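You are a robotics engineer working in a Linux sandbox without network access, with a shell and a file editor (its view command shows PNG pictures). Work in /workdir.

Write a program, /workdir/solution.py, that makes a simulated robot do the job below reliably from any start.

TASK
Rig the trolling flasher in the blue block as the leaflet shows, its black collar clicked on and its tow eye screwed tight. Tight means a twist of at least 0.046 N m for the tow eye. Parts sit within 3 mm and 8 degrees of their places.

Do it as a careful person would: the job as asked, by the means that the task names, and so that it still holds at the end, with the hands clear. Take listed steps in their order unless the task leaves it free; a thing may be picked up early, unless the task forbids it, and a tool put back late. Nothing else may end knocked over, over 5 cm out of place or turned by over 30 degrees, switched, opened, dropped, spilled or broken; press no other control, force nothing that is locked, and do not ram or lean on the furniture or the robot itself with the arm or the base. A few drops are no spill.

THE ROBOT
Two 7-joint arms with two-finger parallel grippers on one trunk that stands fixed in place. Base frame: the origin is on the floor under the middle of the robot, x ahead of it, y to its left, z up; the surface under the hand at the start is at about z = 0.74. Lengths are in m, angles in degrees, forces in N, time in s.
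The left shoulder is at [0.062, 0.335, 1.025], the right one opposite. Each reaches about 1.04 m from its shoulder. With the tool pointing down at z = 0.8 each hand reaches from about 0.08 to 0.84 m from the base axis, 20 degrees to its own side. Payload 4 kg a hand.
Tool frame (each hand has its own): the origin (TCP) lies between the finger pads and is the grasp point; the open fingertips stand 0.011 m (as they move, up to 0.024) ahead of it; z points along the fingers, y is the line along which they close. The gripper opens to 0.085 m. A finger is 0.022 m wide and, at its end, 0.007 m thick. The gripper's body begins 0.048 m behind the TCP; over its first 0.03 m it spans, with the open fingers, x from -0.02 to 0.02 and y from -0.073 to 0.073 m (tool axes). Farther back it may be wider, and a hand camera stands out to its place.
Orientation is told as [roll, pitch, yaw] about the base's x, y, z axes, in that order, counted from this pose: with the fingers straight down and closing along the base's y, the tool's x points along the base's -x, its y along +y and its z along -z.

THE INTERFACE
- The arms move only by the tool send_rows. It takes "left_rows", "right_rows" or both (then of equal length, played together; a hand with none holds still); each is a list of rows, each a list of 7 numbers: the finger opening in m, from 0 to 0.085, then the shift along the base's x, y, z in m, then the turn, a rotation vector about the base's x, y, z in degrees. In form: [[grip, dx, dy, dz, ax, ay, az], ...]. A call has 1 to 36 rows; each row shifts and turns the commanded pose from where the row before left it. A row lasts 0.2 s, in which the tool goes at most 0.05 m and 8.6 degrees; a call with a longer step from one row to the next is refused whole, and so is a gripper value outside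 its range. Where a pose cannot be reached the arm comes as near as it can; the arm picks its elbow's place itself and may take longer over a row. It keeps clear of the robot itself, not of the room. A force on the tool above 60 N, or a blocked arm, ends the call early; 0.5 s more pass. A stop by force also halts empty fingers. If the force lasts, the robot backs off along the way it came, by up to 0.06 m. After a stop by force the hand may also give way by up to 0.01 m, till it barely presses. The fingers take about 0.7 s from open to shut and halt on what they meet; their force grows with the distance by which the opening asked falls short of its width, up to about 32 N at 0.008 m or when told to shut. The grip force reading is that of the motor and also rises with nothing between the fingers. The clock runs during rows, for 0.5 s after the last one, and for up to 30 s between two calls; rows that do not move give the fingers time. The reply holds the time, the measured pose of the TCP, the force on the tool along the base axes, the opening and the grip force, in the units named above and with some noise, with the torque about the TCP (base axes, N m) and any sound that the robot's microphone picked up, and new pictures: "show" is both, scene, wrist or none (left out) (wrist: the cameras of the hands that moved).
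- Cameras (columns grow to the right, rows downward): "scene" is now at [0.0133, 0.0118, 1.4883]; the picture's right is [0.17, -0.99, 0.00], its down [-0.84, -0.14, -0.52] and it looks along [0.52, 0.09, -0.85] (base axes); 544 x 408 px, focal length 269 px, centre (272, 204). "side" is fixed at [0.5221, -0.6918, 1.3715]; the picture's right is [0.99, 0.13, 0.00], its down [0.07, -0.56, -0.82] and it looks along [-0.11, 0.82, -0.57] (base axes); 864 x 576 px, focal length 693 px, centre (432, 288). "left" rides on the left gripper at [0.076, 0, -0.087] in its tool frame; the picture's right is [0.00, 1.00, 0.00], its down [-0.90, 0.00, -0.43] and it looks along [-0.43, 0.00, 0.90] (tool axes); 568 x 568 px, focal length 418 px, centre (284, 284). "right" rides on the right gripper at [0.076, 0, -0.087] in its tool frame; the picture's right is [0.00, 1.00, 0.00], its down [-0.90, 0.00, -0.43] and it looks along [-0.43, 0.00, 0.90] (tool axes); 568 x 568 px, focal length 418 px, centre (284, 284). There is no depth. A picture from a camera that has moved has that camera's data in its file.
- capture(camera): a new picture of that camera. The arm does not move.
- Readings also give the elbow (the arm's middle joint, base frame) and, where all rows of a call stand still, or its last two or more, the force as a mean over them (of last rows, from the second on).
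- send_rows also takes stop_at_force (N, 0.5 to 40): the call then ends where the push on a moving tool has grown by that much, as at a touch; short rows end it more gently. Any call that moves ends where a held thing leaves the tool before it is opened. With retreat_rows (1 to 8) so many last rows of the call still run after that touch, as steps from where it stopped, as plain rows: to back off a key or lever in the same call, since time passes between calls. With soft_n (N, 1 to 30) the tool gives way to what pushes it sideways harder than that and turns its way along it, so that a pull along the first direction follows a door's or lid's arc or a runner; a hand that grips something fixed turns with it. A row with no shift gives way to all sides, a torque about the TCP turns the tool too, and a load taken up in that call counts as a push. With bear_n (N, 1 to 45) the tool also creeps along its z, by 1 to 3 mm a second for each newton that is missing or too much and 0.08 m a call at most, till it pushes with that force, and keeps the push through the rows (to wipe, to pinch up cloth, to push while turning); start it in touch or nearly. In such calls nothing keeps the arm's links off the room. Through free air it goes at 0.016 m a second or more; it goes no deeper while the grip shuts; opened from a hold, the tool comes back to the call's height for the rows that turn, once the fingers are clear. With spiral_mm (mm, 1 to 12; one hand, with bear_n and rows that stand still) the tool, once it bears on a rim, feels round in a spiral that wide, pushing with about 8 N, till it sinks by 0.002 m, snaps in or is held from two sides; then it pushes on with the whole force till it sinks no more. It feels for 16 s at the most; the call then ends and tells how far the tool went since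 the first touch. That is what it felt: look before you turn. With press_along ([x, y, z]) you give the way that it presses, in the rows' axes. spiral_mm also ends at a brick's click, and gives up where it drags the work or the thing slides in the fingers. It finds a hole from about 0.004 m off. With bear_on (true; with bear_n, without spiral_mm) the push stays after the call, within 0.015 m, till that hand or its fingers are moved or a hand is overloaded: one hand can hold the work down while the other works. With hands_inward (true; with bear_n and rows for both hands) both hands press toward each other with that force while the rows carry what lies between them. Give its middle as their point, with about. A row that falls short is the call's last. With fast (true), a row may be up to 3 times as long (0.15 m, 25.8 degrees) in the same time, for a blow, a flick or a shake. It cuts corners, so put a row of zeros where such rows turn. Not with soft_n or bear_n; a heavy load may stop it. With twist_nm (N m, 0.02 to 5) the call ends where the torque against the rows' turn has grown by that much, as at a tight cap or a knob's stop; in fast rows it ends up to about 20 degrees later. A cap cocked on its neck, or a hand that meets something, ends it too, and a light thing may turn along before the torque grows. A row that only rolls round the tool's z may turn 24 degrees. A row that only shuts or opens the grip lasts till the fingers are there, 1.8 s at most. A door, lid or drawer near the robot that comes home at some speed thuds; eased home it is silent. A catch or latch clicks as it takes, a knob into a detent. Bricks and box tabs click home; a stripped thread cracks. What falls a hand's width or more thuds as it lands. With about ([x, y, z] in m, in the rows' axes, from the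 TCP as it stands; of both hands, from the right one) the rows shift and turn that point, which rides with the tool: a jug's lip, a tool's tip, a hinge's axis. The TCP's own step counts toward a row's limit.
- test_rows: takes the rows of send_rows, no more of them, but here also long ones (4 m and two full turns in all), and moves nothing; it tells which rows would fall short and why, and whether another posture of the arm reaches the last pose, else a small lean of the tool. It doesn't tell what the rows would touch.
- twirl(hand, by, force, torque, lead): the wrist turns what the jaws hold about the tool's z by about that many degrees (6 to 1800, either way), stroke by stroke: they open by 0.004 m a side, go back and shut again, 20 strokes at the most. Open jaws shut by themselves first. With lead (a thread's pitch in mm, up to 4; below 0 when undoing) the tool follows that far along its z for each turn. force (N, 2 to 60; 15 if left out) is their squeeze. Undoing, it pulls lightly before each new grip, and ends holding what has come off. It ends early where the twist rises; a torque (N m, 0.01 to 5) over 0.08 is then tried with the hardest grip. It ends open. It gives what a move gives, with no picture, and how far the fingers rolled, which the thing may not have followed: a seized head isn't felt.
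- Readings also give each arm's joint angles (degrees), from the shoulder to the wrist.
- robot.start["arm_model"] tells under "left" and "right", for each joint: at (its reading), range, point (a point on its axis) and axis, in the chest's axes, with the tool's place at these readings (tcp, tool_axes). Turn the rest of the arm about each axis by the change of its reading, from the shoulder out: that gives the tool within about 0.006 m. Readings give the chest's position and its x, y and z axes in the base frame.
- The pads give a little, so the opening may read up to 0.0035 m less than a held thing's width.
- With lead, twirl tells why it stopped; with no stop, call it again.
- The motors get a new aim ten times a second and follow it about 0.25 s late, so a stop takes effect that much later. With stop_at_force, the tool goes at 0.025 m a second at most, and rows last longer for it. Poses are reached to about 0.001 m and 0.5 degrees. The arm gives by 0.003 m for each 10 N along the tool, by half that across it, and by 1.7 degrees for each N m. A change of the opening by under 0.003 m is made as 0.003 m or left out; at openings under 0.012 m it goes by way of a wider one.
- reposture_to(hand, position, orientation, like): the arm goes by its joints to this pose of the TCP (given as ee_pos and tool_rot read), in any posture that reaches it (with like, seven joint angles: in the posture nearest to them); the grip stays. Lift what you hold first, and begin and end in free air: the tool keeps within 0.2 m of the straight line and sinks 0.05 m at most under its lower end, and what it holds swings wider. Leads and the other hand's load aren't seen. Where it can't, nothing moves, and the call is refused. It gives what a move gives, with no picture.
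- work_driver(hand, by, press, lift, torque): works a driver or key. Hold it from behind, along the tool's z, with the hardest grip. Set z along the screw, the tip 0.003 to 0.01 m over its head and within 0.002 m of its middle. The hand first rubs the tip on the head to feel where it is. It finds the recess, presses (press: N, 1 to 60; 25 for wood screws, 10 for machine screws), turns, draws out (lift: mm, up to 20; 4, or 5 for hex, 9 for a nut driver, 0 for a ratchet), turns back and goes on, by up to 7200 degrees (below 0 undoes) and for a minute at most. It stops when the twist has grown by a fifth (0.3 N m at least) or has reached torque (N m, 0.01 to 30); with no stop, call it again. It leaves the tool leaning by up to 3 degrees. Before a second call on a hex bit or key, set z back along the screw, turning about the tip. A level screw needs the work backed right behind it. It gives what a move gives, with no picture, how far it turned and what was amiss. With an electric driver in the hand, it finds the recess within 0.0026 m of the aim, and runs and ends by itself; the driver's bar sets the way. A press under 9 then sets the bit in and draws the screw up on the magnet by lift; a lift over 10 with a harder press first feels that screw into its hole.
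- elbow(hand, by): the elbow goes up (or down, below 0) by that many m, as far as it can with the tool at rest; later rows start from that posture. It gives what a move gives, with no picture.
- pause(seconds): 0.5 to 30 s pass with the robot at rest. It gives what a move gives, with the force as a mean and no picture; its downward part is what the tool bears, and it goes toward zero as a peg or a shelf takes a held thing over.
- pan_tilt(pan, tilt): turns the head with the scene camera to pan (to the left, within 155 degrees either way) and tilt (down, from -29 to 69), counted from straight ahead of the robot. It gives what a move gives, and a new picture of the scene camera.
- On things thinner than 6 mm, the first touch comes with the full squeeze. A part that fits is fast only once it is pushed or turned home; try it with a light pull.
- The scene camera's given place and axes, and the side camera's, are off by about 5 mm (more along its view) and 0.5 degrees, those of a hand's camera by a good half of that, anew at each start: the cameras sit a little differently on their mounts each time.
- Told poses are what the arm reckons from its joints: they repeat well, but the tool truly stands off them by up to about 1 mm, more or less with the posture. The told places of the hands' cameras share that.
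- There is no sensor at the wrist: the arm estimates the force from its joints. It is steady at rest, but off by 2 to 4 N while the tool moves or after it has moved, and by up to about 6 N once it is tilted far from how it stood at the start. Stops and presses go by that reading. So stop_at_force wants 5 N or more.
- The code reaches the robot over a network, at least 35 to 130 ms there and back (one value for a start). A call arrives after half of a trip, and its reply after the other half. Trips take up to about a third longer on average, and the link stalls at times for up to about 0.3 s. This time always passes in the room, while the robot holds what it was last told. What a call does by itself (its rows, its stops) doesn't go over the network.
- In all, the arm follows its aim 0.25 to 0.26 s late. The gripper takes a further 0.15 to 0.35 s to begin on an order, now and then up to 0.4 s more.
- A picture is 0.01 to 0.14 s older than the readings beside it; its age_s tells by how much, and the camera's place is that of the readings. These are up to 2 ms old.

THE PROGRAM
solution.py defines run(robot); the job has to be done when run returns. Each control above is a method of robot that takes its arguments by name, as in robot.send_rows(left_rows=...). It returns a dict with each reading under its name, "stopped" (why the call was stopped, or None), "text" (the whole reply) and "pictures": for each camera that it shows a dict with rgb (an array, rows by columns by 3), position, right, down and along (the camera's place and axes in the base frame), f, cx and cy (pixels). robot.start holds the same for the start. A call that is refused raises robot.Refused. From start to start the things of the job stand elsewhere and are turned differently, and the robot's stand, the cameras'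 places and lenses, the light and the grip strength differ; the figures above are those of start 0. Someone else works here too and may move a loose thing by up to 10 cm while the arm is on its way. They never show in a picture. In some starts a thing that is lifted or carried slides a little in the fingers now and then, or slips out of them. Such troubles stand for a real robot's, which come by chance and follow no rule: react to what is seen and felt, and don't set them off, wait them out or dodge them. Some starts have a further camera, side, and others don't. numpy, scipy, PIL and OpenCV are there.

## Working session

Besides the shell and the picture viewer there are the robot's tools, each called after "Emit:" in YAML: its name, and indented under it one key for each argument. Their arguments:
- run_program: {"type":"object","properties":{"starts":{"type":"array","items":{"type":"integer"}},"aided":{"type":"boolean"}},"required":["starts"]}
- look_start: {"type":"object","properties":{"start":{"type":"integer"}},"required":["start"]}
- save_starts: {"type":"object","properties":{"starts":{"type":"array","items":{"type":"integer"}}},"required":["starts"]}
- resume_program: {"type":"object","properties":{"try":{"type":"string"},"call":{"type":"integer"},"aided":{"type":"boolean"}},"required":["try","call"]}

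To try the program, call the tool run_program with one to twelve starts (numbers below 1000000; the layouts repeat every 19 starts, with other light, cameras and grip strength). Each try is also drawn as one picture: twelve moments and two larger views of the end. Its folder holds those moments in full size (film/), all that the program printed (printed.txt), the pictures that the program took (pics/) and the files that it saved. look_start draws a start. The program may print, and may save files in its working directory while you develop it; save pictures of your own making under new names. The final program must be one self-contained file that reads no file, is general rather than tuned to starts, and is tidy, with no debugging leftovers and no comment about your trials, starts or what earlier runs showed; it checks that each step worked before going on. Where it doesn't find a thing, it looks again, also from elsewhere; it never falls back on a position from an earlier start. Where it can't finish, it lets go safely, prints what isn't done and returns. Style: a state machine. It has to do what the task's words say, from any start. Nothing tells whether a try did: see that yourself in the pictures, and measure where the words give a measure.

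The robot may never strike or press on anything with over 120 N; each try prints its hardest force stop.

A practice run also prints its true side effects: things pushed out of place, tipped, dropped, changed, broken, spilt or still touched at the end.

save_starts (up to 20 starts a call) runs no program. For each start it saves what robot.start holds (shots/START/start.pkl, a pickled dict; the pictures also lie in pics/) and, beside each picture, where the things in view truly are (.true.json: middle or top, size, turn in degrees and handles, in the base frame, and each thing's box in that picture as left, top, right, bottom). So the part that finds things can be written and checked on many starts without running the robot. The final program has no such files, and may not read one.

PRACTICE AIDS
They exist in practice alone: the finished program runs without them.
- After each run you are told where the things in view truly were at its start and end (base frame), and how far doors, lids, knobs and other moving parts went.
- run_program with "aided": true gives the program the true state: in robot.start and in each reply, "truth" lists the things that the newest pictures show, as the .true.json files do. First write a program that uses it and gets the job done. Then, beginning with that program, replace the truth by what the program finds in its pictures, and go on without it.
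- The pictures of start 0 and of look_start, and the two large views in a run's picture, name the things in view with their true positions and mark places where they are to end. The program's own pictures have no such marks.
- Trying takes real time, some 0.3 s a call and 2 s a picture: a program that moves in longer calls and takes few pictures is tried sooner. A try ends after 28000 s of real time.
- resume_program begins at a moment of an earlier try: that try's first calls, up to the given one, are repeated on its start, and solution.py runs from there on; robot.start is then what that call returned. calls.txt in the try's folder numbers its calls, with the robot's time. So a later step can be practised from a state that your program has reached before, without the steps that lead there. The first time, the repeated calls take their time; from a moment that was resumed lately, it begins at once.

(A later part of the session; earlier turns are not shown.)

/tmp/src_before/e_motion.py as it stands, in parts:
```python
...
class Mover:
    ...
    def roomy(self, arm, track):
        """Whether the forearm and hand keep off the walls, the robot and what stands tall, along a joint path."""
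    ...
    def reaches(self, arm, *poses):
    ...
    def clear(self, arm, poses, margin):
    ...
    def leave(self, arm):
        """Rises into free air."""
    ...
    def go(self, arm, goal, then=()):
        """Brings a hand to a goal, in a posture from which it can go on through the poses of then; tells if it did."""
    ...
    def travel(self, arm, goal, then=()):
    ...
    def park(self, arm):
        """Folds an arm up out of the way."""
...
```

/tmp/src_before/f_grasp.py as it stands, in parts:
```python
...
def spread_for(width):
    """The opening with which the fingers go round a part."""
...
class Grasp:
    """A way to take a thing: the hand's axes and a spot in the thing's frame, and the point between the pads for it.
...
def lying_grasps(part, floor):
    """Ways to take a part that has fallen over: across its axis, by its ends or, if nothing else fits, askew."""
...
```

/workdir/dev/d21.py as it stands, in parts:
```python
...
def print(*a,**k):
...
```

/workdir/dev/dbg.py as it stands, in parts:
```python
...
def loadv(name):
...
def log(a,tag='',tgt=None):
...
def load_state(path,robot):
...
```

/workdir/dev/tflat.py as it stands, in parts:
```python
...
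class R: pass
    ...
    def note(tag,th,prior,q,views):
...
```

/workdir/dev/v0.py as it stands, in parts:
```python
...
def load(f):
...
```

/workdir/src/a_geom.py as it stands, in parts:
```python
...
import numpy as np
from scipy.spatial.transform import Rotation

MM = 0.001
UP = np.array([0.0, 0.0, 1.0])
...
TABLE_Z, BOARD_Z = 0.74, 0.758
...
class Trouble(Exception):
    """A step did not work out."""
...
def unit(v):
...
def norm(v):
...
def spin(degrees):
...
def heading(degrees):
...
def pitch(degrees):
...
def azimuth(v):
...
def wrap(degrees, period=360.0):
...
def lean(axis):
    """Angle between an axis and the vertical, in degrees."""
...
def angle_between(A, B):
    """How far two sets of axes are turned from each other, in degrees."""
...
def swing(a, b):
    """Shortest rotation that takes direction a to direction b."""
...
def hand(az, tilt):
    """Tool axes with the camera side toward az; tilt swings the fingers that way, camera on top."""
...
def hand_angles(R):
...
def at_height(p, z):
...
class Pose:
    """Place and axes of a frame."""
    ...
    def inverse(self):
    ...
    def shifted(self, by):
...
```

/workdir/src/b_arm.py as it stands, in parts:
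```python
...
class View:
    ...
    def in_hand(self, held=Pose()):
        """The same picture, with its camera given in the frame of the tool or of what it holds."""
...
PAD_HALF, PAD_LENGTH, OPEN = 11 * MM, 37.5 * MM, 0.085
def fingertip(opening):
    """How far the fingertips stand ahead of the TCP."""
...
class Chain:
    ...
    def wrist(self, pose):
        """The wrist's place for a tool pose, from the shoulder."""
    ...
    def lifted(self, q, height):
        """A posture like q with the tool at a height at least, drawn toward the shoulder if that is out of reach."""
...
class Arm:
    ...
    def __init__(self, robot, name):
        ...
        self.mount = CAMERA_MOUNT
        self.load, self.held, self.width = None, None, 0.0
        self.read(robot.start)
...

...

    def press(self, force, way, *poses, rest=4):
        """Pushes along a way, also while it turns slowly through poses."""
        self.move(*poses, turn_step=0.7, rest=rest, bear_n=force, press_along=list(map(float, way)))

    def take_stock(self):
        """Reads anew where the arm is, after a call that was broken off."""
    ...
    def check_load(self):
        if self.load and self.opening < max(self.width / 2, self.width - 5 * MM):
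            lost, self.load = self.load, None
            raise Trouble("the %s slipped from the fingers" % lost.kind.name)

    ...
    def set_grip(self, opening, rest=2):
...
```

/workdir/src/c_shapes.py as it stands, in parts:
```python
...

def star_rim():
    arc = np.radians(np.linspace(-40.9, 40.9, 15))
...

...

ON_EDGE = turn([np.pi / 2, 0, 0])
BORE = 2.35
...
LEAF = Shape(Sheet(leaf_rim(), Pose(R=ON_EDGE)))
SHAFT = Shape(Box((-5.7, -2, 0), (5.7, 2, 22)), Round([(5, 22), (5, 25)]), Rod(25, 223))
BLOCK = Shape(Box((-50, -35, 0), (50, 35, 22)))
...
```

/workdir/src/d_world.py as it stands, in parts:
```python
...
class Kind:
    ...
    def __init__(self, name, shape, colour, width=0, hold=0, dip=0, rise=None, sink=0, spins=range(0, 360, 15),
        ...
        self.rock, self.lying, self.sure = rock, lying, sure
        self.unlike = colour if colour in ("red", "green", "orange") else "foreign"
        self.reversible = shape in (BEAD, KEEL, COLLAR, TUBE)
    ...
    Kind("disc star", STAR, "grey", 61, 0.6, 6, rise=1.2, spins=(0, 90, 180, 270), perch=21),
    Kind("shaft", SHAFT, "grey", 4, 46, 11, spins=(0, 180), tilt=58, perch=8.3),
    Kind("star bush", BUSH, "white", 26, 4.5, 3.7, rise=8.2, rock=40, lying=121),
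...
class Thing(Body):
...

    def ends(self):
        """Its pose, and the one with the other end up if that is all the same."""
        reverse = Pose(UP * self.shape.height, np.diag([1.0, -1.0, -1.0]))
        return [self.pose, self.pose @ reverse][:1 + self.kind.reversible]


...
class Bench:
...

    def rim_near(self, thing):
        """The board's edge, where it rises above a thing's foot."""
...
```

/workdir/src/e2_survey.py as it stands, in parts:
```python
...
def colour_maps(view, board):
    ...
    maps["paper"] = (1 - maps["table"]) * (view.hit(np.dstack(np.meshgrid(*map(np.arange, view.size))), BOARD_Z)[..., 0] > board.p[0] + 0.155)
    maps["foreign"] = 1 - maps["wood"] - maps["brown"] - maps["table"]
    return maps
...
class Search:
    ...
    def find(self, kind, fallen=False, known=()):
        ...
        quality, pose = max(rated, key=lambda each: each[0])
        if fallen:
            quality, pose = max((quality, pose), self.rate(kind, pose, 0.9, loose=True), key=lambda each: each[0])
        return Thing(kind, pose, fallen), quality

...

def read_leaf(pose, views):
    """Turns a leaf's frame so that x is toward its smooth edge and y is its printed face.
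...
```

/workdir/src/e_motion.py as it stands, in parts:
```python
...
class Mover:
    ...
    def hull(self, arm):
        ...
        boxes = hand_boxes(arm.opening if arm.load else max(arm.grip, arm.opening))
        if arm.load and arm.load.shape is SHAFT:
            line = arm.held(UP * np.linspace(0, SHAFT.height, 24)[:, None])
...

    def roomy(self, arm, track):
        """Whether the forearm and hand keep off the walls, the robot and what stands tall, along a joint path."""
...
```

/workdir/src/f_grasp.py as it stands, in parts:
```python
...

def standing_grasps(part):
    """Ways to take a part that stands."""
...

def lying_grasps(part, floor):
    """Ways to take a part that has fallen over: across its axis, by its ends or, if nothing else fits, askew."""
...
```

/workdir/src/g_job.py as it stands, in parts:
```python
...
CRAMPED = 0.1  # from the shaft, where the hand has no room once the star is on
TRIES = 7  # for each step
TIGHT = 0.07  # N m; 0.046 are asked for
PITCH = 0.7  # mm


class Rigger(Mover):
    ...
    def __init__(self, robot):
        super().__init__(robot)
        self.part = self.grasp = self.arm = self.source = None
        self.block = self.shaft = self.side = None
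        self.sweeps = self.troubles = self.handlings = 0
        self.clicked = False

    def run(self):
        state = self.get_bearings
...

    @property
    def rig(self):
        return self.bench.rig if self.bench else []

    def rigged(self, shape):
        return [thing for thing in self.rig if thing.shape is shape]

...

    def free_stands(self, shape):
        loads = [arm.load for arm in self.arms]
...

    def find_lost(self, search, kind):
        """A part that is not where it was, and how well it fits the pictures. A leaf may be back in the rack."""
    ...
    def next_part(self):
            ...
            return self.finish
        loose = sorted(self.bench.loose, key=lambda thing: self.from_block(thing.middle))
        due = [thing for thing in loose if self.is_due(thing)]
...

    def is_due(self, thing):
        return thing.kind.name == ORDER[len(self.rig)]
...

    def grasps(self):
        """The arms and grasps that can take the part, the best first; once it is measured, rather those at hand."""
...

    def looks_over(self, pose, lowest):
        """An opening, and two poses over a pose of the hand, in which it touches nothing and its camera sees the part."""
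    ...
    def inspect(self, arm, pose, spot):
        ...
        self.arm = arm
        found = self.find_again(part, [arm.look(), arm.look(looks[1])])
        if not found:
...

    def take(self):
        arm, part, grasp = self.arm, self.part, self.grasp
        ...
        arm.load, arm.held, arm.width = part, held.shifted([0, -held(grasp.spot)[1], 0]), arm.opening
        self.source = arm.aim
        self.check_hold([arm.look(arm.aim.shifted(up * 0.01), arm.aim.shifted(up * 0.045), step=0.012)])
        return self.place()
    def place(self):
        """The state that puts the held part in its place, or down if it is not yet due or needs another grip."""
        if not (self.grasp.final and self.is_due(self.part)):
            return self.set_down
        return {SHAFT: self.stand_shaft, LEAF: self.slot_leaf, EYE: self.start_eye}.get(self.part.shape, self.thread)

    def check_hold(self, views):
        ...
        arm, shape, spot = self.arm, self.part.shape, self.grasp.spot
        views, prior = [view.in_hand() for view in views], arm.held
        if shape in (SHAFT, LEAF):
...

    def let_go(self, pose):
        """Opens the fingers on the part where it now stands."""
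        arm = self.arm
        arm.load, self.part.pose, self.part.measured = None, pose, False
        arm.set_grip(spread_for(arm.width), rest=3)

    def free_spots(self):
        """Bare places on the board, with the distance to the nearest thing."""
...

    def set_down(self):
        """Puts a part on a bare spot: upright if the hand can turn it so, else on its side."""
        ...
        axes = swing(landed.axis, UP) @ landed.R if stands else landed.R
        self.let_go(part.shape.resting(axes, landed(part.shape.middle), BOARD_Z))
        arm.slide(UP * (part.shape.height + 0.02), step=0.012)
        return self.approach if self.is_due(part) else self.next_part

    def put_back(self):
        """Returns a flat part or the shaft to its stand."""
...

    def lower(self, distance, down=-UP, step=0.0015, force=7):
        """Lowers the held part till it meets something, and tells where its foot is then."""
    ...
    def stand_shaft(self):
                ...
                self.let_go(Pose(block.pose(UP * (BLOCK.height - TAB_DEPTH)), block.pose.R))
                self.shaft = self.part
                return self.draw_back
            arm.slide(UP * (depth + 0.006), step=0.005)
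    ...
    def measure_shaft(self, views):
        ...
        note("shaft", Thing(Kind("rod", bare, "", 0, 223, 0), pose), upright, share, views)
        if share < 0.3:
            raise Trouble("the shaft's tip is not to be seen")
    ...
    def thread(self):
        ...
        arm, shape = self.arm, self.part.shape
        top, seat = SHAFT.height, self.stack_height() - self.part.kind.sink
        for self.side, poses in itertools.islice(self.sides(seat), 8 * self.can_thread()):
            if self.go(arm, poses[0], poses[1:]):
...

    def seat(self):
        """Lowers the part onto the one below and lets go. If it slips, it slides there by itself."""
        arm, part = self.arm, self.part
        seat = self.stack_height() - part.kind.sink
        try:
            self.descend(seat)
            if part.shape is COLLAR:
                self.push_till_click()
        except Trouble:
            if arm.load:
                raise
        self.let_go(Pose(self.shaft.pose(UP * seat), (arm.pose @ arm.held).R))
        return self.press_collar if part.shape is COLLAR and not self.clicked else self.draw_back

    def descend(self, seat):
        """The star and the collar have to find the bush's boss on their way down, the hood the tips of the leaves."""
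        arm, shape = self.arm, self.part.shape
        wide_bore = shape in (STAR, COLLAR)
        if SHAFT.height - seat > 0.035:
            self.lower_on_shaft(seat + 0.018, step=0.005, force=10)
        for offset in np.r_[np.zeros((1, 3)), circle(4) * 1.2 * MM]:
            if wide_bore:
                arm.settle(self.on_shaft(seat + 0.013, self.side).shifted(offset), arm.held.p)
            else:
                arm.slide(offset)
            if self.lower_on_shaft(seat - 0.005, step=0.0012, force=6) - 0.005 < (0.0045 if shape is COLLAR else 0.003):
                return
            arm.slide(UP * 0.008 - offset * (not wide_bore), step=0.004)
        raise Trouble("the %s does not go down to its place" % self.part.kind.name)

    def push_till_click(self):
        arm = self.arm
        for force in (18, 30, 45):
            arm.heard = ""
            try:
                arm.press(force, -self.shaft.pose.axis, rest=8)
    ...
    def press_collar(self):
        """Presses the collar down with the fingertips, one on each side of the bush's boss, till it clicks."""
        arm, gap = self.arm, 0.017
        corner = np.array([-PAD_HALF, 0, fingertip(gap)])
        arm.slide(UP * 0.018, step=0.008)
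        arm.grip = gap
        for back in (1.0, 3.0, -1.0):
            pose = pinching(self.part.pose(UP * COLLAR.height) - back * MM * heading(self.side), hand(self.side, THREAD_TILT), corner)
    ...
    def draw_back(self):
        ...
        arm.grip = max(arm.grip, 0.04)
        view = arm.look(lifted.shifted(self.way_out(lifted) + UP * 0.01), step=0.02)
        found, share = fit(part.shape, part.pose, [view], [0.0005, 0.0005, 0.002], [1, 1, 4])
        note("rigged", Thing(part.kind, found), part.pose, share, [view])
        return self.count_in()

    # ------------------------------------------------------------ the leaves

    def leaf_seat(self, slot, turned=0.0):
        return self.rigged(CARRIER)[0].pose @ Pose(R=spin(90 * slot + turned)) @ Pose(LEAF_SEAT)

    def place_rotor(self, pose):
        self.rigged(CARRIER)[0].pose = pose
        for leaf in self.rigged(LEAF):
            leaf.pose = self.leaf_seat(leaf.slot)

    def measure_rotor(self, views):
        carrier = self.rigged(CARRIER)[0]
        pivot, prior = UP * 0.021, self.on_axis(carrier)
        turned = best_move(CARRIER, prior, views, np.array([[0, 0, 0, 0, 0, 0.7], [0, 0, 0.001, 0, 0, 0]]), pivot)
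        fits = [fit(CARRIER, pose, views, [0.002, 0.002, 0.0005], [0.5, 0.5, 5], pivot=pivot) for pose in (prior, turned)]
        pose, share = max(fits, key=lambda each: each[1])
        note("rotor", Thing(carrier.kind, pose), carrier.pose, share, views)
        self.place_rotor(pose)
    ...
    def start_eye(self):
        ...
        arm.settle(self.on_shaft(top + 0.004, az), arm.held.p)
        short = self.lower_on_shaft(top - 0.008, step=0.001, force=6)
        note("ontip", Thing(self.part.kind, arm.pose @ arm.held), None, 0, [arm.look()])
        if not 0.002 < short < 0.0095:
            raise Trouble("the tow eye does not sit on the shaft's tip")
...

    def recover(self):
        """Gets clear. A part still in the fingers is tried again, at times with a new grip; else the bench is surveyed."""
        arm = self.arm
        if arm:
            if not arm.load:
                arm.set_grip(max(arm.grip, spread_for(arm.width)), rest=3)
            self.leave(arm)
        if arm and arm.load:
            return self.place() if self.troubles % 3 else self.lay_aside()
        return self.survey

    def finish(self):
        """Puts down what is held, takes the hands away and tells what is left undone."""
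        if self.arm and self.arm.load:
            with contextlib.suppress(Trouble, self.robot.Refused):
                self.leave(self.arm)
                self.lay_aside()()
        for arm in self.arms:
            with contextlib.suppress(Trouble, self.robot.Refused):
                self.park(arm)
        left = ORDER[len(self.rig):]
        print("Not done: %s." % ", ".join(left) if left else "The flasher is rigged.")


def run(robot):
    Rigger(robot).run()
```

View /tmp/m.png

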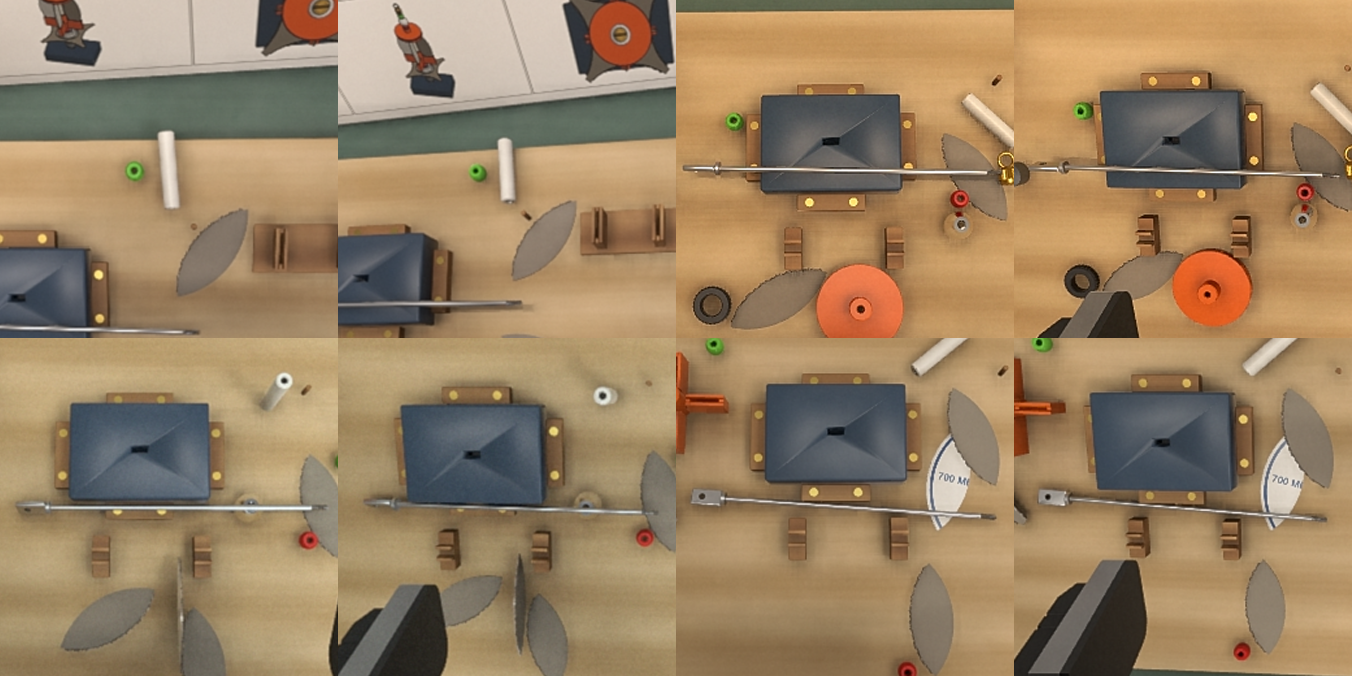

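```bash
cd /workdir; python3 - <<'E'
def sub(f,a,b,n=1):
    s=open(f).read();assert s.count(a)>=1,(f,a);open(f,'w').write(s.replace(a,b) if n==0 else s.replace(a,b,n))
f='src/e2_survey.py'
sub(f,'''maps["foreign"] = 1 - maps["wood"] - maps["brown"] - maps["table"]''','''maps["foreign"] = 1 - maps["wood"] - maps["brown"] - maps["table"] - maps["blue"]''')
sub('src/d_world.py','''("red", "green", "orange") else''','''("red", "green", "orange", "blue") else''')
sub(f,'''        if fallen:
            quality, pose = max((quality, pose), self.rate(kind, pose, 0.9, loose=True), key=lambda each: each[0])
''','''        if fallen and kind.shape is SHAFT:
            quality, pose = max((self.rate(kind, end @ Pose(R=spin(roll))) for end in (pose, reversed_pose(SHAFT, pose))
                                 for roll in (0, 45, 90, 135)), key=lambda each: each[0])
        elif fallen:
            quality, pose = max((quality, pose), self.rate(kind, pose, 0.9, loose=True), key=lambda each: each[0])
''')
sub('src/d_world.py','''        reverse = Pose(UP * self.shape.height, np.diag([1.0, -1.0, -1.0]))
        return [self.pose, self.pose @ reverse][:1 + self.kind.reversible]
''','''        return [self.pose, reversed_pose(self.shape, self.pose)][:1 + self.kind.reversible]


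def reversed_pose(shape, pose):
    return pose @ Pose(UP * shape.height, np.diag([1.0, -1.0, -1.0]))
''')
E
cat > /tmp/t3.py <<'E'
exec(open('/workdir/dev/env.py').read())
class R: pass
Trial=Rigger
d='/workdir/runs/021_start53';V=[loadv(d+'/s%d'%i) for i in range(7)]
job,_=load_state(sorted(glob.glob(d+'/ck_*.st'))[1],R());b=job.bench
s=Search(b,V,b.board([0.06,0,0]),np.array([.3,.56]),2*MM)
P=TUBE.resting(spin(5)@pitch(90),np.array([.663,-.197,0]),BOARD_Z);k=KINDS['core tube']
print(s.rate(k,P)[0]);s.explain(*[x for x in b.fixtures if x.shape in(LEAFLET,STANDS[LEAFLET])]);print(s.rate(k,P)[0]);s.explain_room();print(s.rate(k,P)[0])
print([(round(m,2),p(TUBE.middle).round(3),round(azimuth(p.axis))) for m,p,o in s.guesses(k,True)[:12]])
print(b.inset(P(TUBE.middle)),[x.pose.p for x in b.fixtures if x.shape is LEAFLET],b.board.p)
E
python3 /tmp/t3.py
```

```text
0.8542987932474057
0.8542987932474057
0.8542987932474057
[(np.float32(0.85), array([ 0.662, -0.196,  0.763]), 5), (np.float32(0.79), array([ 0.663, -0.197,  0.763]), 10), (np.float32(0.76), array([ 0.663, -0.197,  0.763]), 0), (np.float32(0.69), array([0.613, 0.092, 0.763]), 65), (np.float32(0.68), array([ 0.661, -0.198,  0.763]), 175), (np.float32(0.67), array([ 0.664, -0.196,  0.763]), 15), (np.float32(0.65), array([0.567, 0.106, 0.763]), 155), (np.float32(0.64), array([0.556, 0.099, 0.763]), 105), (np.float32(0.64), array([0.556, 0.102, 0.763]), 115), (np.float32(0.63), array([0.558, 0.096, 0.763]), 100), (np.float32(0.63), array([0.612, 0.091, 0.763]), 70), (np.float32(0.63), array([0.614, 0.095, 0.763]), 55)]
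0.020829850043339343 [array([ 0.7266, -0.106 ,  0.7405])] [ 0.5341 -0.0892  0.7579]
```

```bash
cd /workdir; cat > /tmp/t4.py <<'E'
exec(open('/workdir/dev/env.py').read())
import re
class R: pass
Trial=Rigger
res={}
def score(k,P,v,b):
    pose,share=fit(k.shape.showing(P.R),P,[v],[.0007,.0007,.001],[1,1,4])
    m=colour_maps(v,b.board)[k.colour];inside=(k.shape.showing(P.R).draw(v,pose)>0)&(v.covered==0)
    return share,m[inside].mean() if inside.any() else 0
for d in sorted(glob.glob('runs/019_*')):
    cks=sorted(glob.glob(d+'/ck_*.st'));job,_=load_state(cks[-1],R())
    fs=sorted(glob.glob(d+'/v*_rigged_*.fit'))
    for i,f in enumerate(fs[:len(job.rig)]):
        n,p,Rm,pr=pickle.load(open(f,'rb'));v=loadv(f[:-4]);k=KINDS[n]
        if i==0 or n!=ORDER[i]: continue
        res.setdefault(n,[[],[]])[0].append(score(k,Pose(*pr),v,job.bench))
        k2=KINDS[ORDER[i+1]]
        if k2.shape is not LEAF and k.shape is not LEAF:
            P=Pose(pr[0]+UP*(k.rise+k.sink-k2.sink),pr[1] if k2.shape not in(STAR,CARRIER) else job.block.pose.R)
            res.setdefault(k2.name,[[],[]])[1].append(score(k2,P,v,job.bench))
for n,(a,b) in res.items():
    print(n,'\n  yes',' '.join('%d/%d'%(x*100,y*100) for x,y in sorted(a)),'\n  no ',' '.join('%d/%d'%(x*100,y*100) for x,y in sorted(b)))
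E
python3 /tmp/t4.py
```

```text
keel weight 
  yes 66/84 67/91 67/93 68/96 68/93 69/91 70/87 70/96 70/96 72/88 72/97 
  no  
green bead 
  yes 28/0 49/75 54/94 56/96 61/93 64/93 64/96 65/91 67/95 69/94 70/81 72/91 74/80 74/81 79/83 
  no  26/0 32/0 33/0 34/0 35/0 35/0 38/0 39/0 42/0 44/0 46/0 50/0 51/0 52/0 55/0
star bush 
  yes 46/82 52/87 76/99 78/98 78/98 79/98 80/98 81/98 81/97 85/97 
  no  21/13 22/6 23/9 24/5 26/8 27/11 28/11 28/8 29/8 32/13 34/20
disc star 
  yes 25/78 36/61 68/90 71/89 72/91 73/93 73/90 78/91 80/88 
  no  14/18 15/17 17/18 19/18 21/20 21/17 21/18 21/19 23/17 26/19
collar 
  yes 50/65 52/75 56/80 56/85 57/84 58/83 58/88 60/87 62/87 
  no  34/20 43/8 43/10 43/4 45/4 49/5 51/13 52/11 57/9
red bead 
  yes 39/27 55/66 66/81 67/77 67/81 68/78 68/79 69/78 69/78 70/79 71/81 72/77 75/80 
  no  27/0 31/0 33/0 35/0 36/0 37/0 40/0 45/1 45/0 47/0 47/0 48/0 55/0 57/0
leaf carrier 
  yes 48/63 54/86 55/92 57/88 62/90 64/87 64/92 65/91 65/90 
  no  26/0 26/0 27/1 27/1 28/0 29/0 29/0 30/0 30/0
core tube 
  yes 49/73 81/92 83/92 83/91 84/89 84/91 85/78 89/92 
  no  21/3 26/7 27/11 30/19 31/10 34/17 35/8 36/3 60/15
leaf 
  yes 53/32 57/49 59/36 69/65 72/64 73/87 73/55 74/60 77/47 77/71 78/65 79/54 80/60 80/46 80/74 80/78 81/74 81/72 82/55 83/86 84/73 86/71 87/87 91/87 
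  no  
leaf hood 
  yes 62/96 74/97 80/96 81/98 81/96 
  no  
nose cone 
  yes 57/84 60/69 66/92 73/77 
  no  33/4 35/1 38/3 50/10
tow eye 
  yes  
  no  37/0 40/4 42/1 55/10
```

```bash
cd /workdir; python3 - <<'E'
def sub(f,a,b,n=1):
    s=open(f).read();assert s.count(a)>=1,(f,a);open(f,'w').write(s.replace(a,b) if n==0 else s.replace(a,b,n))
def between(f,a,b,new):
    s=open(f).read();i=s.index(a);j=s.index(b,i) if b else len(s);open(f,'w').write(s[:i]+new+s[j:])
sub('src/a_geom.py','from scipy.spatial.transform','from scipy.spatial import cKDTree\nfrom scipy.spatial.transform')
# shapes
f='src/c_shapes.py'
between(f,'def star_rim():','ON_EDGE =','''def star_half_width(out):
    return 90 - np.sqrt(60.1 ** 2 - out ** 2)


def leaf_half_width(out):
    return np.sqrt(59.4 ** 2 - out ** 2) - 43.9


def star_rim():
    out = np.linspace(-39.3, 39.3, 15)
    return np.concatenate([np.c_[star_half_width(out), out] @ spin(angle)[:2, :2].T for angle in (0, 90, 180, 270)])


def leaf_rim():
    z = np.linspace(0, 80, 17)
    half = leaf_half_width(z - 40)
    return np.r_[np.c_[half, z], np.c_[-half, z][-2:0:-1]]


''')
sub(f,'SHAFT = Shape(Box((-5.7, -2, 0), (5.7, 2, 22)), Round([(5, 22), (5, 25)]), Rod(25, 223))','TAB = Shape(Box((-5.7, -2, 0), (5.7, 2, 22)), Round([(5, 22), (5, 25)]))\nSHAFT = Shape(*TAB.pieces, Rod(25, 223))')
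# perception
f='src/e2_survey.py'
sub(f,'def read_leaf(','''def fit_fallen_shaft(prior, views):
    """Measures a shaft that has been dropped; its tab tells how it is rolled."""
    spot = UP * KINDS["shaft"].hold
    pose = best_move(SHAFT, prior, views, shifts(prior.axis * 0.015, np.cross(UP, prior.axis) * 0.004))
    pose = fit(SHAFT, pose, views, 0.003, 2, pivot=spot)[0]
    rolls = [fit(TAB, pose @ Pose(R=spin(roll)), views, 0.0007, 4, (4, 3, 2, 2)) for roll in range(0, 180, 15)]
    tab = max(rolls, key=lambda each: each[1])[0]
    return fit(SHAFT, Pose(tab.p, swing(tab.axis, pose.axis) @ tab.R), views, 0.001, 1, (3, 2, 2), pivot=spot)


def presence(thing, view, board):
    """How plainly a picture shows a thing at its pose, by its edges and its colour."""
    shape = thing.shape.showing(thing.pose.R)
    pose, share = fit(shape, thing.pose, [view], [0.0007, 0.0007, 0.001], [1, 1, 4])
    inside = (shape.draw(view, pose) > 0) & (view.covered == 0)
    return share * colour_maps(view, board)[thing.kind.colour][inside].sum() / (inside.sum() + 1)


def read_leaf(''')
# world
f='src/d_world.py'
sub(f,'''    def rim_near(self, thing):''','''    def outward(self, point):
        """The way out over the board's nearest edge, in degrees."""
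        local = self.board.local(point)[:2]
        return self.board.yaw + azimuth(local * (self.half - abs(local) <= self.inset(point)))

    def rim_near(self, thing):''')
sub(f,'spins=(0, 180), tilt=58, perch=8.3)','tilt=58, rock=0, perch=8.3)')
sub(f,'''    def ends(self):''','''    @property
    def flat(self):
        """Whether it is a leaf or the star, and has fallen."""
        return self.fallen and self.shape in (LEAF, STAR)

    def ends(self):''')
# hull
between('src/e_motion.py','        if arm.load and arm.load.shape is SHAFT:','    def roomy(','''        if not arm.load:
            return boxes
        points = arm.held(arm.load.shape.cloud)
        cells = np.floor(points / 0.025) @ [1, 100, 10000]
        lumps = [points[cells == cell] for cell in np.unique(cells)]
        return np.concatenate([boxes, [[lump.min(0) - MM, lump.max(0) + MM] for lump in lumps]])

''')
# grasps
f='src/f_grasp.py'
between(f,'def standing_grasps(','def lying_grasps(','''def grasps_of(part, floor):
    if part.shape is SHAFT:
        return shaft_grasps(part)
    if part.flat:
        return itertools.chain(standing_grasps(part) if part.stands else (), rim_grasps(part))
    return standing_grasps(part) if part.stands else lying_grasps(part, floor)


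def shaft_grasps(part):
    """Ways to take the lying shaft: near its tab and deep in the fingers, as far as what is under it allows."""
    kind = part.kind
    axes = hand(azimuth(-part.pose.R[2]), kind.tilt)
    tilt = hand_angles(part.pose.R @ axes)[1]
    for hold, dip in itertools.product(kind.hold + np.array([0, -10, 15, 35, 60, 90]) * MM, np.array([11, 7, 5, 3.8, 2.8]) * MM):
        cost = (kind.dip - dip) / MM + abs(hold - kind.hold) / 0.008
        yield Grasp(part.pose, axes, UP * hold, pinch_point(kind.width, dip, tilt), kind.width, cost)


def standing_grasps(part):
    """Ways to take a part that stands."""
    kind, spot = part.kind, UP * part.kind.hold
    for angle in kind.spins:
        yield Grasp(part.pose, hand(angle, kind.tilt), spot, pinch_point(kind.width, kind.dip, kind.tilt), kind.width)
        for tilt, x in ((0, 0), (0, 7), (0, -7), (0, 8.5), (0, -8.5), (25, -6)) if not kind.perch else ():
            pinch = pinch_point(kind.width, kind.dip, tilt, x * MM)
            yield Grasp(part.pose, hand(angle, tilt), spot, pinch, kind.width, 14 + abs(x) / 7, False)


def rim_grasps(part):
    """Ways to take a fallen leaf or star by its rim, some way out from its middle, where there is air under it."""
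    if part.shape is LEAF:
        upper = np.array([0, np.sign(part.pose.R[2, 1]), 0])
        face = np.c_[UP, np.cross(upper, UP), upper]
        for out, (az, tilt) in itertools.product(range(0, 22, 2), ((0, -20), (0, -13), (0, -28), (180, 42))):
            width = 2 * leaf_half_width(out) * MM
            pinch = np.array([np.sign(tilt) * PAD_HALF, 0, fingertip(width) - 4 * MM])
            yield Grasp(part.pose, face @ hand(az, tilt), LEAF.middle + UP * out * MM, pinch, width, 10 + out / 4, False)
    else:
        for angle, out, back, tilt in itertools.product(part.kind.spins, range(0, 22, 2), (0, 180), (35, 52)):
            width = 2 * star_half_width(out + 5) * MM
            spot = heading(angle) * out * MM + UP * part.kind.hold
            yield Grasp(part.pose, hand(angle + back, tilt), spot, pinch_point(width, 5 * MM, tilt), width, 10 + out / 2, False)


''')
# job
f='src/g_job.py'
sub(f,'''        self.clicked = False

    def run''','''        self.clicked = self.felt = False
        self.misleading = []

    def run''')
sub(f,"self.part = self.grasp = self.arm = self.source = None","self.part = self.grasp = self.arm = None")
sub(f,"TRIES = 7  # for each step","TRIES = 7  # for each step\nSLIDING_GRIP = 0.03  # the opening with which two fingertips slide a flat part")
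between(f,'        loose = sorted(self.bench.loose','    def is_due(','''        loose = sorted(self.bench.loose, key=lambda thing: self.from_block(thing.middle) * (-1 if thing.perched else 1))
        due = [thing for thing in loose if self.is_due(thing)]
        if not due:
            raise Trouble("the %s is not to be seen" % ORDER[len(self.rig)])
        if due[0].shape is STAR and self.troubles < 3:
            due = [thing for thing in loose if self.from_block(thing.middle) < CRAMPED and not thing.kind.perch] or due
        self.part = due[self.troubles // 3 % len(due)]
        return self.approach

''')
between(f,'    def grasps(self):','    def looks_over(','''    def grasps(self, part):
        """The arms and grasps that can take a part, the best first; once it is measured, rather those at hand."""
        bench = self.bench
        cloud, options = np.concatenate([bench.cloud(self.part), bench.rim_near(part)]), []
        for grasp in grasps_of(part, bench.floor(part.middle)):
            pose, boxes = grasp.pose @ grasp.tool, hand_boxes(spread_for(grasp.width))
            if bench.headroom(pose, boxes) < (0.8 if part.flat else -0.5) * MM:
                continue
            gap = min(bench.room(pose.shifted(part.way_off * z), boxes, cloud) for z in (0, 0.012, 0.025, 0.045, 0.07))
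            if gap > 1.0 * MM:
                cost = grasp.cost + max(0, 0.012 - gap) / 0.002 + max(0, 0.004 - gap) / 0.0005
                options += [(cost + self.effort(arm, pose) - 3 * self.at_hand(arm, pose), arm, grasp) for arm in self.arms]
        for _, arm, grasp in sorted(options, key=lambda option: option[0])[:12 if part.flat else None]:
            pose = grasp.pose @ grasp.tool
            if self.reaches(arm, pose.shifted(part.way_off * 0.08), pose) and self.leads_on(arm, grasp):
                yield arm, grasp

    def at_hand(self, arm, pose):
        return self.part.measured and arm is self.arm and angle_between(pose.R, arm.aim.R) < 20

    def leads_on(self, arm, grasp):
        """Whether the arm can go on with a grasp: to a stand, or with the tow eye or a leaf to the shaft from straight above."""
        if not grasp.final:
            return not self.part.flat or any(self.ways_back(arm, grasp.tool.inverse(), grasp.width))
        if self.part.shape not in (EYE, LEAF):
            return True
        return norm(arm.chain.wrist(Pose(self.shaft.pose(UP * (SHAFT.height + 0.04)), hand(0, 0)))) < 0.715

    def approach(self):
        """Goes over the part and measures it closely; if that calls for another grasp, goes there anew."""
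        part = self.part
        self.handlings += 1
        if self.handlings % 20 == 0:
            raise Trouble("the %s does not come to lie as it should" % part.kind.name)
        for arm, grasp in itertools.islice(self.grasps(part), 20):
            if self.at_hand(arm, grasp.pose @ grasp.tool):
                self.grasp = grasp
                return self.take
            if self.inspect(arm, grasp.pose @ grasp.tool, grasp.pose(grasp.spot)):
                return self.approach
        views = [(arm, Pose(part.middle + UP * 0.015, hand(az, tilt)))
                 for arm in self.arms * (not part.measured) for az in range(-180, 180, 30) for tilt in (10, 40)]
        for arm, pose in sorted(views, key=lambda view: self.effort(*view) + lean(-view[1].axis) / 20):
            if self.inspect(arm, pose, part.middle):
                return self.approach
        if part.flat and part.measured:
            return self.slide_flat
        raise Trouble("there is no way to take the %s" % part.kind.name)

''')
between(f,'        found = self.find_again(part, [arm.look()','    def take(self):','''        pose = self.find_again(part, [arm.look(), arm.look(looks[1])])
        if not pose:
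            self.bench.loose.remove(part)
            self.misleading.append(part.middle)
            raise Trouble("the %s is not where it was" % part.kind.name)
        for stand in self.stands(part.shape) if part.perched else ():
            if norm(stand.pose.p - part.pose.p) < 0.015:
                stand.pose = pose
        part.measured, part.pose = norm(pose(part.shape.middle) - part.middle) < 0.012, pose
        return True

''')
between(f,'    def free_stands(','    def find_lost(','''    def stands(self, shape):
        return [body for body in self.bench.fixtures if body.shape is STANDS[shape]]

    def free_stands(self, shape):
        loads = [arm.load for arm in self.arms]
        taken = [thing.pose.p for thing in self.bench.loose if thing.perched and thing not in loads]
        return [stand for stand in self.stands(shape) if all(norm(place - stand.pose.p) > 0.015 for place in taken)]

''')
sub(f,"        self.source = arm.aim\n","")
sub(f,'''        if not (self.grasp.final and self.is_due(self.part)):
            return self.set_down
''','''        if not (self.grasp.final and self.is_due(self.part)):
            return self.lay_aside()
''')
between(f,'        views, prior = [view.in_hand() for view in views], arm.held','    def let_go(','''        if self.part.kind.perch:
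            return
        views, prior = [view.in_hand() for view in views], arm.held
        shape = shape.showing(arm.pose.R @ prior.R) if shape is not KEEL else shape
        arm.held, share = fit(shape, prior, views, [0.001, 0.0003, 0.001], [1, 3, 1], reaches=(5, 3, 2, 2), pivot=spot)
        across = np.cross([0, 1, 0], unit(prior(spot) - arm.mount.p))
        slid = best_move(shape, prior, views, np.array([[*across * 0.005, 0, 0, 0], [0, 0, 0, 0, 0.35, 0]]), spot)
        slid, slid_share = fit(shape, slid, views, [0.002, 0.0003, 0.002], [1, 5, 1], reaches=(5, 3, 2, 2), pivot=spot)
        note("slid", Thing(self.part.kind, slid), prior, slid_share, [])
        if slid_share > share + 0.08:
            arm.held, share = slid, slid_share
        note("held", Thing(self.part.kind, arm.held), prior, share, views)

    def check_rim_hold(self, view):
        """Measures how a leaf or the star sits when held by its rim: it can slide in its plane and swing about the pads."""
        arm, shape = self.arm, self.part.shape
        views, axle = [view.in_hand(arm.held)], arm.held.R[1]
        along = np.cross(axle, [0, 1, 0] if shape is LEAF else UP)
        moves = np.array([[*along * 0.012, 0, 0, 0], [0, 0, 0, *axle * 0.3]])
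        rough = best_move(shape, Pose(), views, moves, self.grasp.spot)
        pose, share = fit(shape, rough, views, (0.02 + 2 * abs(along) + 0.3 * abs(axle)) * MM, 1 + 3 * abs(axle), pivot=self.grasp.spot)
        note("held", Thing(self.part.kind, arm.held @ pose), arm.held, share, [view.in_hand()])
        arm.held = arm.held @ pose

'''.replace("        shape = shape.showing(arm.pose.R @ prior.R) if shape is not KEEL else shape\n",""))
between(f,'    def put_back(self):','    def lower(self','''    def ways_back(self, arm, held, width):
        """The places on the free stands to which the arm can bring a part that it holds so, the easiest first."""
        shape, boxes, cloud, options = self.part.shape, hand_boxes(spread_for(width)), self.bench.cloud(self.part), []
        for stand, angle in itertools.product(self.free_stands(shape), range(0, 360, 30 if shape is STAR else 180)):
            place = stand.pose @ Pose(R=spin(angle))
            goal = place @ held.inverse()
            gap = min(self.bench.headroom(goal, boxes), *[self.bench.room(goal.shifted(UP * z), boxes, cloud) for z in (0, 0.025, 0.05)])
            if gap > 3 * MM:
                options.append((self.strain(arm, goal) + max(0, 0.015 - gap) / 0.003, place, goal))
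        for _, place, goal in sorted(options, key=lambda option: option[0]):
            if self.reaches(arm, goal.shifted(UP * 0.08), goal):
                yield place

    def put_back(self):
        """Puts a leaf, the star or the shaft on its stand, from where it can be taken with the right grip."""
        arm, part = self.arm, self.part
        for place in self.ways_back(arm, arm.held, arm.width):
            goal = place @ arm.held.inverse()
            if self.go(arm, goal.shifted(UP * 0.04), [goal]):
                break
        else:
            return self.set_down
        if not self.grasp.final:
            self.check_rim_hold(arm.look())
        mouth = 0.022 if part.shape is LEAF else 0.014
        for aside in (0, 1.5, -1.5, 3, -3):
            arm.settle(place.shifted(UP * mouth + place.R[:, 1] * aside * MM) @ arm.held.inverse(), arm.held.p, rise=6 * MM)
            note("over", Thing(part.kind, arm.pose @ arm.held), None, 0, [arm.look()])
            foot = self.lower(mouth + 0.002, step=0.0012, force=6)
            log(arm, "back %.1f" % ((foot - place.p)[2] / MM))
            if part.shape is not LEAF or foot[2] < place.p[2] + 0.006:
                break
            arm.slide(UP * 0.01, step=0.004)
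        else:
            raise Trouble("the leaf does not go into the rack")
        self.let_go(place)
        part.fallen = part.shape is not LEAF
        arm.slide(UP * 0.03 - (0.03 * arm.aim.axis if part.shape is LEAF else 0), step=0.008)
        return self.approach

''')
sub(f,'''        self.let_go(part.shape.resting(axes, landed(part.shape.middle), BOARD_Z))
''','''        self.let_go(part.shape.resting(axes, landed(part.shape.middle), BOARD_Z))
        part.fallen = True
''')
sub(f,'''        self.troubles = self.handlings = 0
        return self.next_part

''','''        self.troubles, self.handlings, self.misleading = 0, 0, []
        return self.next_part

    # ------------------------------------------------------------ a leaf or the star that lies flat

    def edge_places(self):
        """Poses in which the flat part juts out over the board's edge, a leaf with its top end; the nearest first."""
        part, options = self.part, []
        for point in self.bench.rim[3::7]:
            out = self.bench.outward(point)
            angle = wrap(out - azimuth(part.pose.axis)) if part.shape is LEAF else wrap(out - part.pose.yaw, 90)
            shift = (point - 0.007 * heading(out) - part.middle) * [1, 1, 0]
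            options.append((norm(shift) / 0.05 + abs(angle) / 90, angle, shift))
        return [(angle, shift) for _, angle, shift in sorted(options, key=lambda option: option[0])]

    def slides(self):
        """Turns and shifts that bring the flat part on, the best first.

        Straight to a place at the edge where it can be taken; else to a bare spot on the way; else away from what hems it in.
        """
        part, cloud, rim = self.part, self.bench.cloud(self.part), self.part.cloud
        beside = cloud[(cloud[:, 2] < rim[:, 2].max() + 0.006) & (cloud[:, 2] > rim[:, 2].min() - 0.003)]
        hindrances = cKDTree(np.r_[beside[:, :2], [[0, 0]]])

        def gaps(start, end):
            return np.array([hindrances.query(move(rim)[:, :2], distance_upper_bound=0.03)[0].min(initial=0.03)
                             for move in slide_path(part.middle, start, end, 0.008)])

        def free(start, end):
            gap = gaps(start, end)
            return np.all(gap > np.minimum(gap[0] - 1.5 * MM + 0.5 * MM * np.arange(len(gap)), 4 * MM))

        here, goals = (0, np.zeros(3)), []
        for goal in self.edge_places() if rim[:, 2].max() < BOARD_Z + 0.009 else ():
            there = Thing(part.kind, slide_path(part.middle, goal, goal)[-1] @ part.pose, True)
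            there.pose = part.shape.resting(levelled(there.pose.R), there.middle, BOARD_Z)
            if gaps(goal, goal)[0] > 5 * MM and any(self.grasps(there)):
                goals.append(goal)
                if free(here, goal):
                    yield goal
        shifts_to_spots = sorted([(spot - part.middle) * [1, 1, 0] for spot, _ in self.free_spots(-0.02)], key=norm)
        for shift, goal in itertools.product(shifts_to_spots, goals[:12]):
            for via in ((goal[0], shift), (0, shift)) if norm(shift) > 0.02 else ():
                if free(here, via) and free(via, goal):
                    yield via
        nudges = [(0, 0.045 * heading(az)) for az in range(0, 360, 20) if self.bench.inset(part.middle + 0.045 * heading(az)) > 0.025]
        yield from sorted(nudges, key=lambda nudge: -gaps(here, nudge).mean())

    def fingertips_on(self, moves):
        """Arms and paths of the hand with which two fingertips can lead the flat part through moves, the best first."""
        part, options = self.part, []
        cloud, boxes = self.bench.cloud(part), hand_boxes(SLIDING_GRIP)
        top = at_height(part.middle, part.cloud[norm((part.cloud - part.middle)[:, :2]) < 0.022, 2].max())
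        sides = azimuth(part.pose.axis) + np.array([90, -90]) if part.shape is LEAF else range(0, 360, 30)
        for az, tilt in itertools.product(sides, (0, 25, -25, 50)):
            start = pinching(top, hand(az, tilt), np.array([-np.sign(tilt) * PAD_HALF, 0, fingertip(SLIDING_GRIP)]))
            path = [move @ start for move in moves]
            if all(self.bench.room(pose, boxes, cloud) > 2 * MM for pose in [start.shifted(UP * 0.03), *path]):
                options += [(self.effort(arm, start) + self.strain(arm, path[-1]) + abs(tilt) / 10, arm, path) for arm in self.arms]
        return [option[1:] for option in sorted(options, key=lambda option: option[0])]

    def slide_flat(self):
        """Slides a flat part under two fingertips, since it can be taken only where it juts out."""
        part = self.part
        for slide in itertools.islice(self.slides(), 150):
            moves = slide_path(part.middle, (0, np.zeros(3)), slide)
            for arm, path in self.fingertips_on(moves):
                if self.reaches(arm, path[0].shifted(UP * 0.06), *path):
                    arm.set_grip(SLIDING_GRIP, rest=3)
                    if self.go(arm, path[0].shifted(UP * 0.03), path):
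                        self.arm = arm
                        self.lead(path)
                        pose = moves[-1] @ part.pose
                        part.pose = part.shape.resting(levelled(pose.R), pose(part.shape.middle), BOARD_Z)
                        part.measured = False
                        return self.approach
        raise Trouble("there is no way to slide the %s" % part.kind.name)

    def lead(self, path):
        """Sets the fingertips down at the start of a path and leads them along it under a light push."""
        arm = self.arm
        arm.settle(path[0].shifted(UP * 0.008))
        arm.slide(-UP * 0.012, step=0.001, stop_at_force=6)
        log(arm, "touch", path[0])
        arm.press(6, -UP)
        for first in range(1, len(path), 7):
            poses = [Pose(at_height(pose.p, arm.aim.p[2]), pose.R) for pose in path[first:first + 7]]
            arm.press(6, -UP, *poses, rest=0, step=0.004, turn_step=1.5)
            log(arm, "led", poses[-1])
        arm.slide(UP * 0.03, step=0.005)

''')
between(f,'    def free_spots(self):','    def set_down(','''    def free_spots(self, least=0.02):
        """Bare places on the board, with the gap that the part would leave there to the nearest thing."""
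        grid = np.mgrid[-1:1.01:0.1, -1:1.01:0.05].reshape(2, -1).T * (self.bench.half - 0.035)
        spots, cloud = self.bench.board(np.c_[grid, np.zeros(len(grid))]), self.bench.cloud(self.part)
        gaps = cKDTree(cloud[:, :2]).query(spots[:, :2])[0] - self.part.shape.radius
        return [(spot, gap) for spot, gap in zip(spots, gaps) if gap > least and self.from_block(spot) > 1.4 * CRAMPED]

''')
sub('src/b_arm.py','''    def press(self, force, way, *poses, rest=4):
        """Pushes along a way, also while it turns slowly through poses."""
        self.move(*poses, turn_step=0.7, rest=rest, bear_n''','''    def press(self, force, way, *poses, rest=4, step=0.004, turn_step=0.7):
        """Pushes along a way, also while it moves slowly through poses."""
        self.move(*poses, step=step, turn_step=turn_step, rest=rest, bear_n''')
sub(f,"rest=0, step=0.004, turn_step=1.5)","rest=0, turn_step=1.5)")
sub('src/b_arm.py',"rest=4, step=0.004, turn_step=0.7)","rest=4, turn_step=0.7)")
sub('src/b_arm.py',"self.move(*poses, step=step, turn_step=turn_step, rest=rest, bear_n","self.move(*poses, step=0.004, turn_step=turn_step, rest=rest, bear_n")
open('src/d_world.py','a').write('''

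def slide_path(middle, start, end, step=0.015):
    """The moves of a flat part from one turn about its middle and shift to another, at small steps."""
    count = int(max(norm(end[1] - start[1]), 0.15 * np.radians(abs(end[0] - start[0]))) / step) + 2
    return [swung(Pose(), middle, angle).shifted(shift)
            for angle, shift in zip(np.linspace(start[0], end[0], count), np.linspace(start[1], end[1], count))]


def levelled(R):
    """A flat part's axes once it has settled: the one nearest to the vertical is made plumb."""
    k = abs(R[2]).argmax()
    return swing(R[:, k], UP * np.sign(R[2, k])) @ R
''')
# threading checks
between(f,'    def seat(self):','    def push_till_click(','''    def seat(self):
        """Lowers the part onto the one below and lets go. If it slips, it slides there by itself."""
        arm, part = self.arm, self.part
        try:
            self.descend(self.seat_height())
            if part.shape is COLLAR:
                self.push_till_click()
        except Trouble:
            if arm.load:
                raise
        self.let_go(Pose(self.shaft.pose(UP * self.seat_height()), (arm.pose @ arm.held).R))
        return self.press_collar if part.shape is COLLAR and not self.clicked else self.draw_back

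    def seat_height(self):
        return self.stack_height() - self.part.kind.sink

    def descend(self, seat):
        """The star and the collar have to find the bush's boss on their way down, the hood the tips of the leaves."""
        arm, shape = self.arm, self.part.shape
        wide_bore = shape in (STAR, COLLAR)
        if SHAFT.height - seat > 0.035:
            self.lower_on_shaft(seat + 0.018, step=0.005, force=10)
        for offset in np.r_[np.zeros((1, 3)), circle(4) * 1.2 * MM]:
            if wide_bore:
                arm.settle(self.on_shaft(seat + 0.013, self.side).shifted(offset), arm.held.p)
            else:
                arm.slide(offset)
            above = self.lower_on_shaft(seat - 0.005, step=0.0012, force=6) - 0.005
            if above < (0.0045 if shape is COLLAR else 0.003):
                self.felt = above > -0.003
                return
            arm.slide(UP * 0.008 - offset * (not wide_bore), step=0.004)
        raise Trouble("the %s does not go down to its place" % self.part.kind.name)

''')
sub(f,"top, seat = SHAFT.height, self.stack_height() - self.part.kind.sink\n","top, seat, self.felt = SHAFT.height, self.seat_height(), False\n")
sub(f,"if share < 0.3:","if share < 0.45:")
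sub(f,"                self.shaft = self.part\n","                self.shaft, self.felt = self.part, True\n")
between(f,'        view = arm.look(lifted.shifted(self.way_out(lifted)','    # ------------------------------------------------------------ the leaves','''        view = arm.look(lifted.shifted(self.way_out(lifted) + UP * 0.01), step=0.02)
        seen = presence(part, view, self.bench.board)
        note("rigged", part, None, seen, [view])
        return self.count_in() if seen > PLAIN or self.felt else self.check_shaft

    def check_shaft(self):
        """Looks whether a part that has slipped over the shaft has come down to its place."""
        arm, part = self.arm, self.part
        part.pose = Pose(self.shaft.pose(UP * self.seat_height()), self.block.pose.R)
        pose = Pose(part.pose.p + UP * 0.035 - 0.06 * heading(self.side), hand(self.side, THREAD_TILT))
        arm.set_grip(0.06, rest=3)
        self.travel(arm, pose)
        view = arm.look()
        turns = [Thing(part.kind, part.pose @ Pose(R=spin(angle))) for angle in range(0, 90, 8 if part.shape in (STAR, CARRIER) else 90)]
        seen, part.pose = max([(presence(each, view, self.bench.board), each.pose) for each in turns], key=lambda each: each[0])
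        note("checked", part, None, seen, [view])
        if seen < PLAIN:
            self.bench.loose.remove(part)
            return self.survey
        return self.press_collar if part.shape is COLLAR and not self.clicked else self.count_in()

''')
sub(f,"PITCH = 0.7  # mm","PITCH = 0.7  # mm\nPLAIN = 0.22  # how plainly a picture has to show a part on the rig")
sub(f,'''        arm, gap = self.arm, 0.017
        corner = np.array([-PAD_HALF, 0, fingertip(gap)])
        arm.slide(UP * 0.018, step=0.008)
        arm.grip = gap
''','''        arm, gap = self.arm, 0.017
        corner = np.array([-PAD_HALF, 0, fingertip(gap)])
        arm.slide(UP * 0.018, step=0.008)
        arm.grip = gap
''')
sub(f,'''        short = self.lower_on_shaft(top - 0.008, step=0.001, force=6)
''','''        short = self.lower_on_shaft(top - 0.012, step=0.001, force=6)
''')
sub(f,"if not 0.002 < short < 0.0095:","if not 0.0015 < short < 0.0135:")
between(f,'    def recover(self):','def run(robot):','''    def recover(self):
        """Gets clear. A part still in the fingers is tried again, at times with a new grip; a lost one is looked for."""
        arm, part = self.arm, self.part
        if not arm:
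            return self.survey
        arm.take_stock()
        over_shaft = arm.lost and self.shaft and self.from_block(arm.lost(part.shape.middle)) < 0.03
        if not arm.load:
            arm.lost = None
            arm.set_grip(max(arm.grip, spread_for(arm.width)), rest=3)
        self.leave(arm)
        if arm.load:
            return self.place() if self.troubles % 3 else self.lay_aside()
        return self.check_shaft if over_shaft and self.side is not None and part.shape not in (LEAF, EYE) else self.survey

    def finish(self):
        """Puts down what is held, takes the hands away and tells what is left undone."""
        for step in (lambda: self.lay_aside()(), self.set_down, self.let_down):
            with contextlib.suppress(Trouble, self.robot.Refused):
                if self.arm and self.arm.load:
                    self.leave(self.arm)
                    step()
        for arm in self.arms:
            with contextlib.suppress(Trouble, self.robot.Refused):
                self.park(arm)
        left = ORDER[len(self.rig):] + ["clicking the collar on"] * (bool(self.rigged(COLLAR)) and not self.clicked)
        print("Not done: %s." % ", ".join(left) if left else "The flasher is rigged.")

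    def let_down(self):
        """Lowers what is held onto whatever is below, and lets go."""
        self.lower(self.arm.pose.p[2] - TABLE_Z, step=0.004)
        self.let_go(self.arm.pose @ self.arm.held)


''')
f='src/b_arm.py'
sub(f,"self.load, self.held, self.width = None, None, 0.0","self.load, self.held, self.lost, self.width = None, None, None, 0.0")
sub(f,'''            lost, self.load = self.load, None
            raise Trouble("the %s slipped from the fingers" % lost.kind.name)''','''            name, self.load, self.lost = self.load.kind.name, None, self.pose @ self.held
            raise Trouble("the %s slipped from the fingers" % name)''')
sub('src/g_job.py',"        arm.load, self.part.pose, self.part.measured = None, pose, False\n","        arm.load, arm.lost, self.part.pose, self.part.measured = None, None, pose, False\n")
E
./mk.sh && sed -n 1,12p dev/teye.py
```

```text
exec(open('/workdir/dev/env.py').read())
class R:
    def __init__(s,N): s.start=pickle.load(open('/workdir/shots/%d/start.pkl'%N,'rb'))
def loadb(N):
    class U(pickle.Unpickler):
        def persistent_load(s,i): return None if i[0]=='robot' else KINDS[i[1]] if i[0]=='kind' else _SHAPES()[i[1]] if i[0]=='s' else globals()[i[1]]
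    return U(open('/workdir/dev/bench%d.st'%N,'rb')).load()
if __name__=='__main__':
  ims=[]
  for N in map(int,sys.argv[1:]):
    B,V,names,T,sc=survey_data(N);b=loadb(N)
    e=[t for t in b.loose if t.shape is EYE]
```

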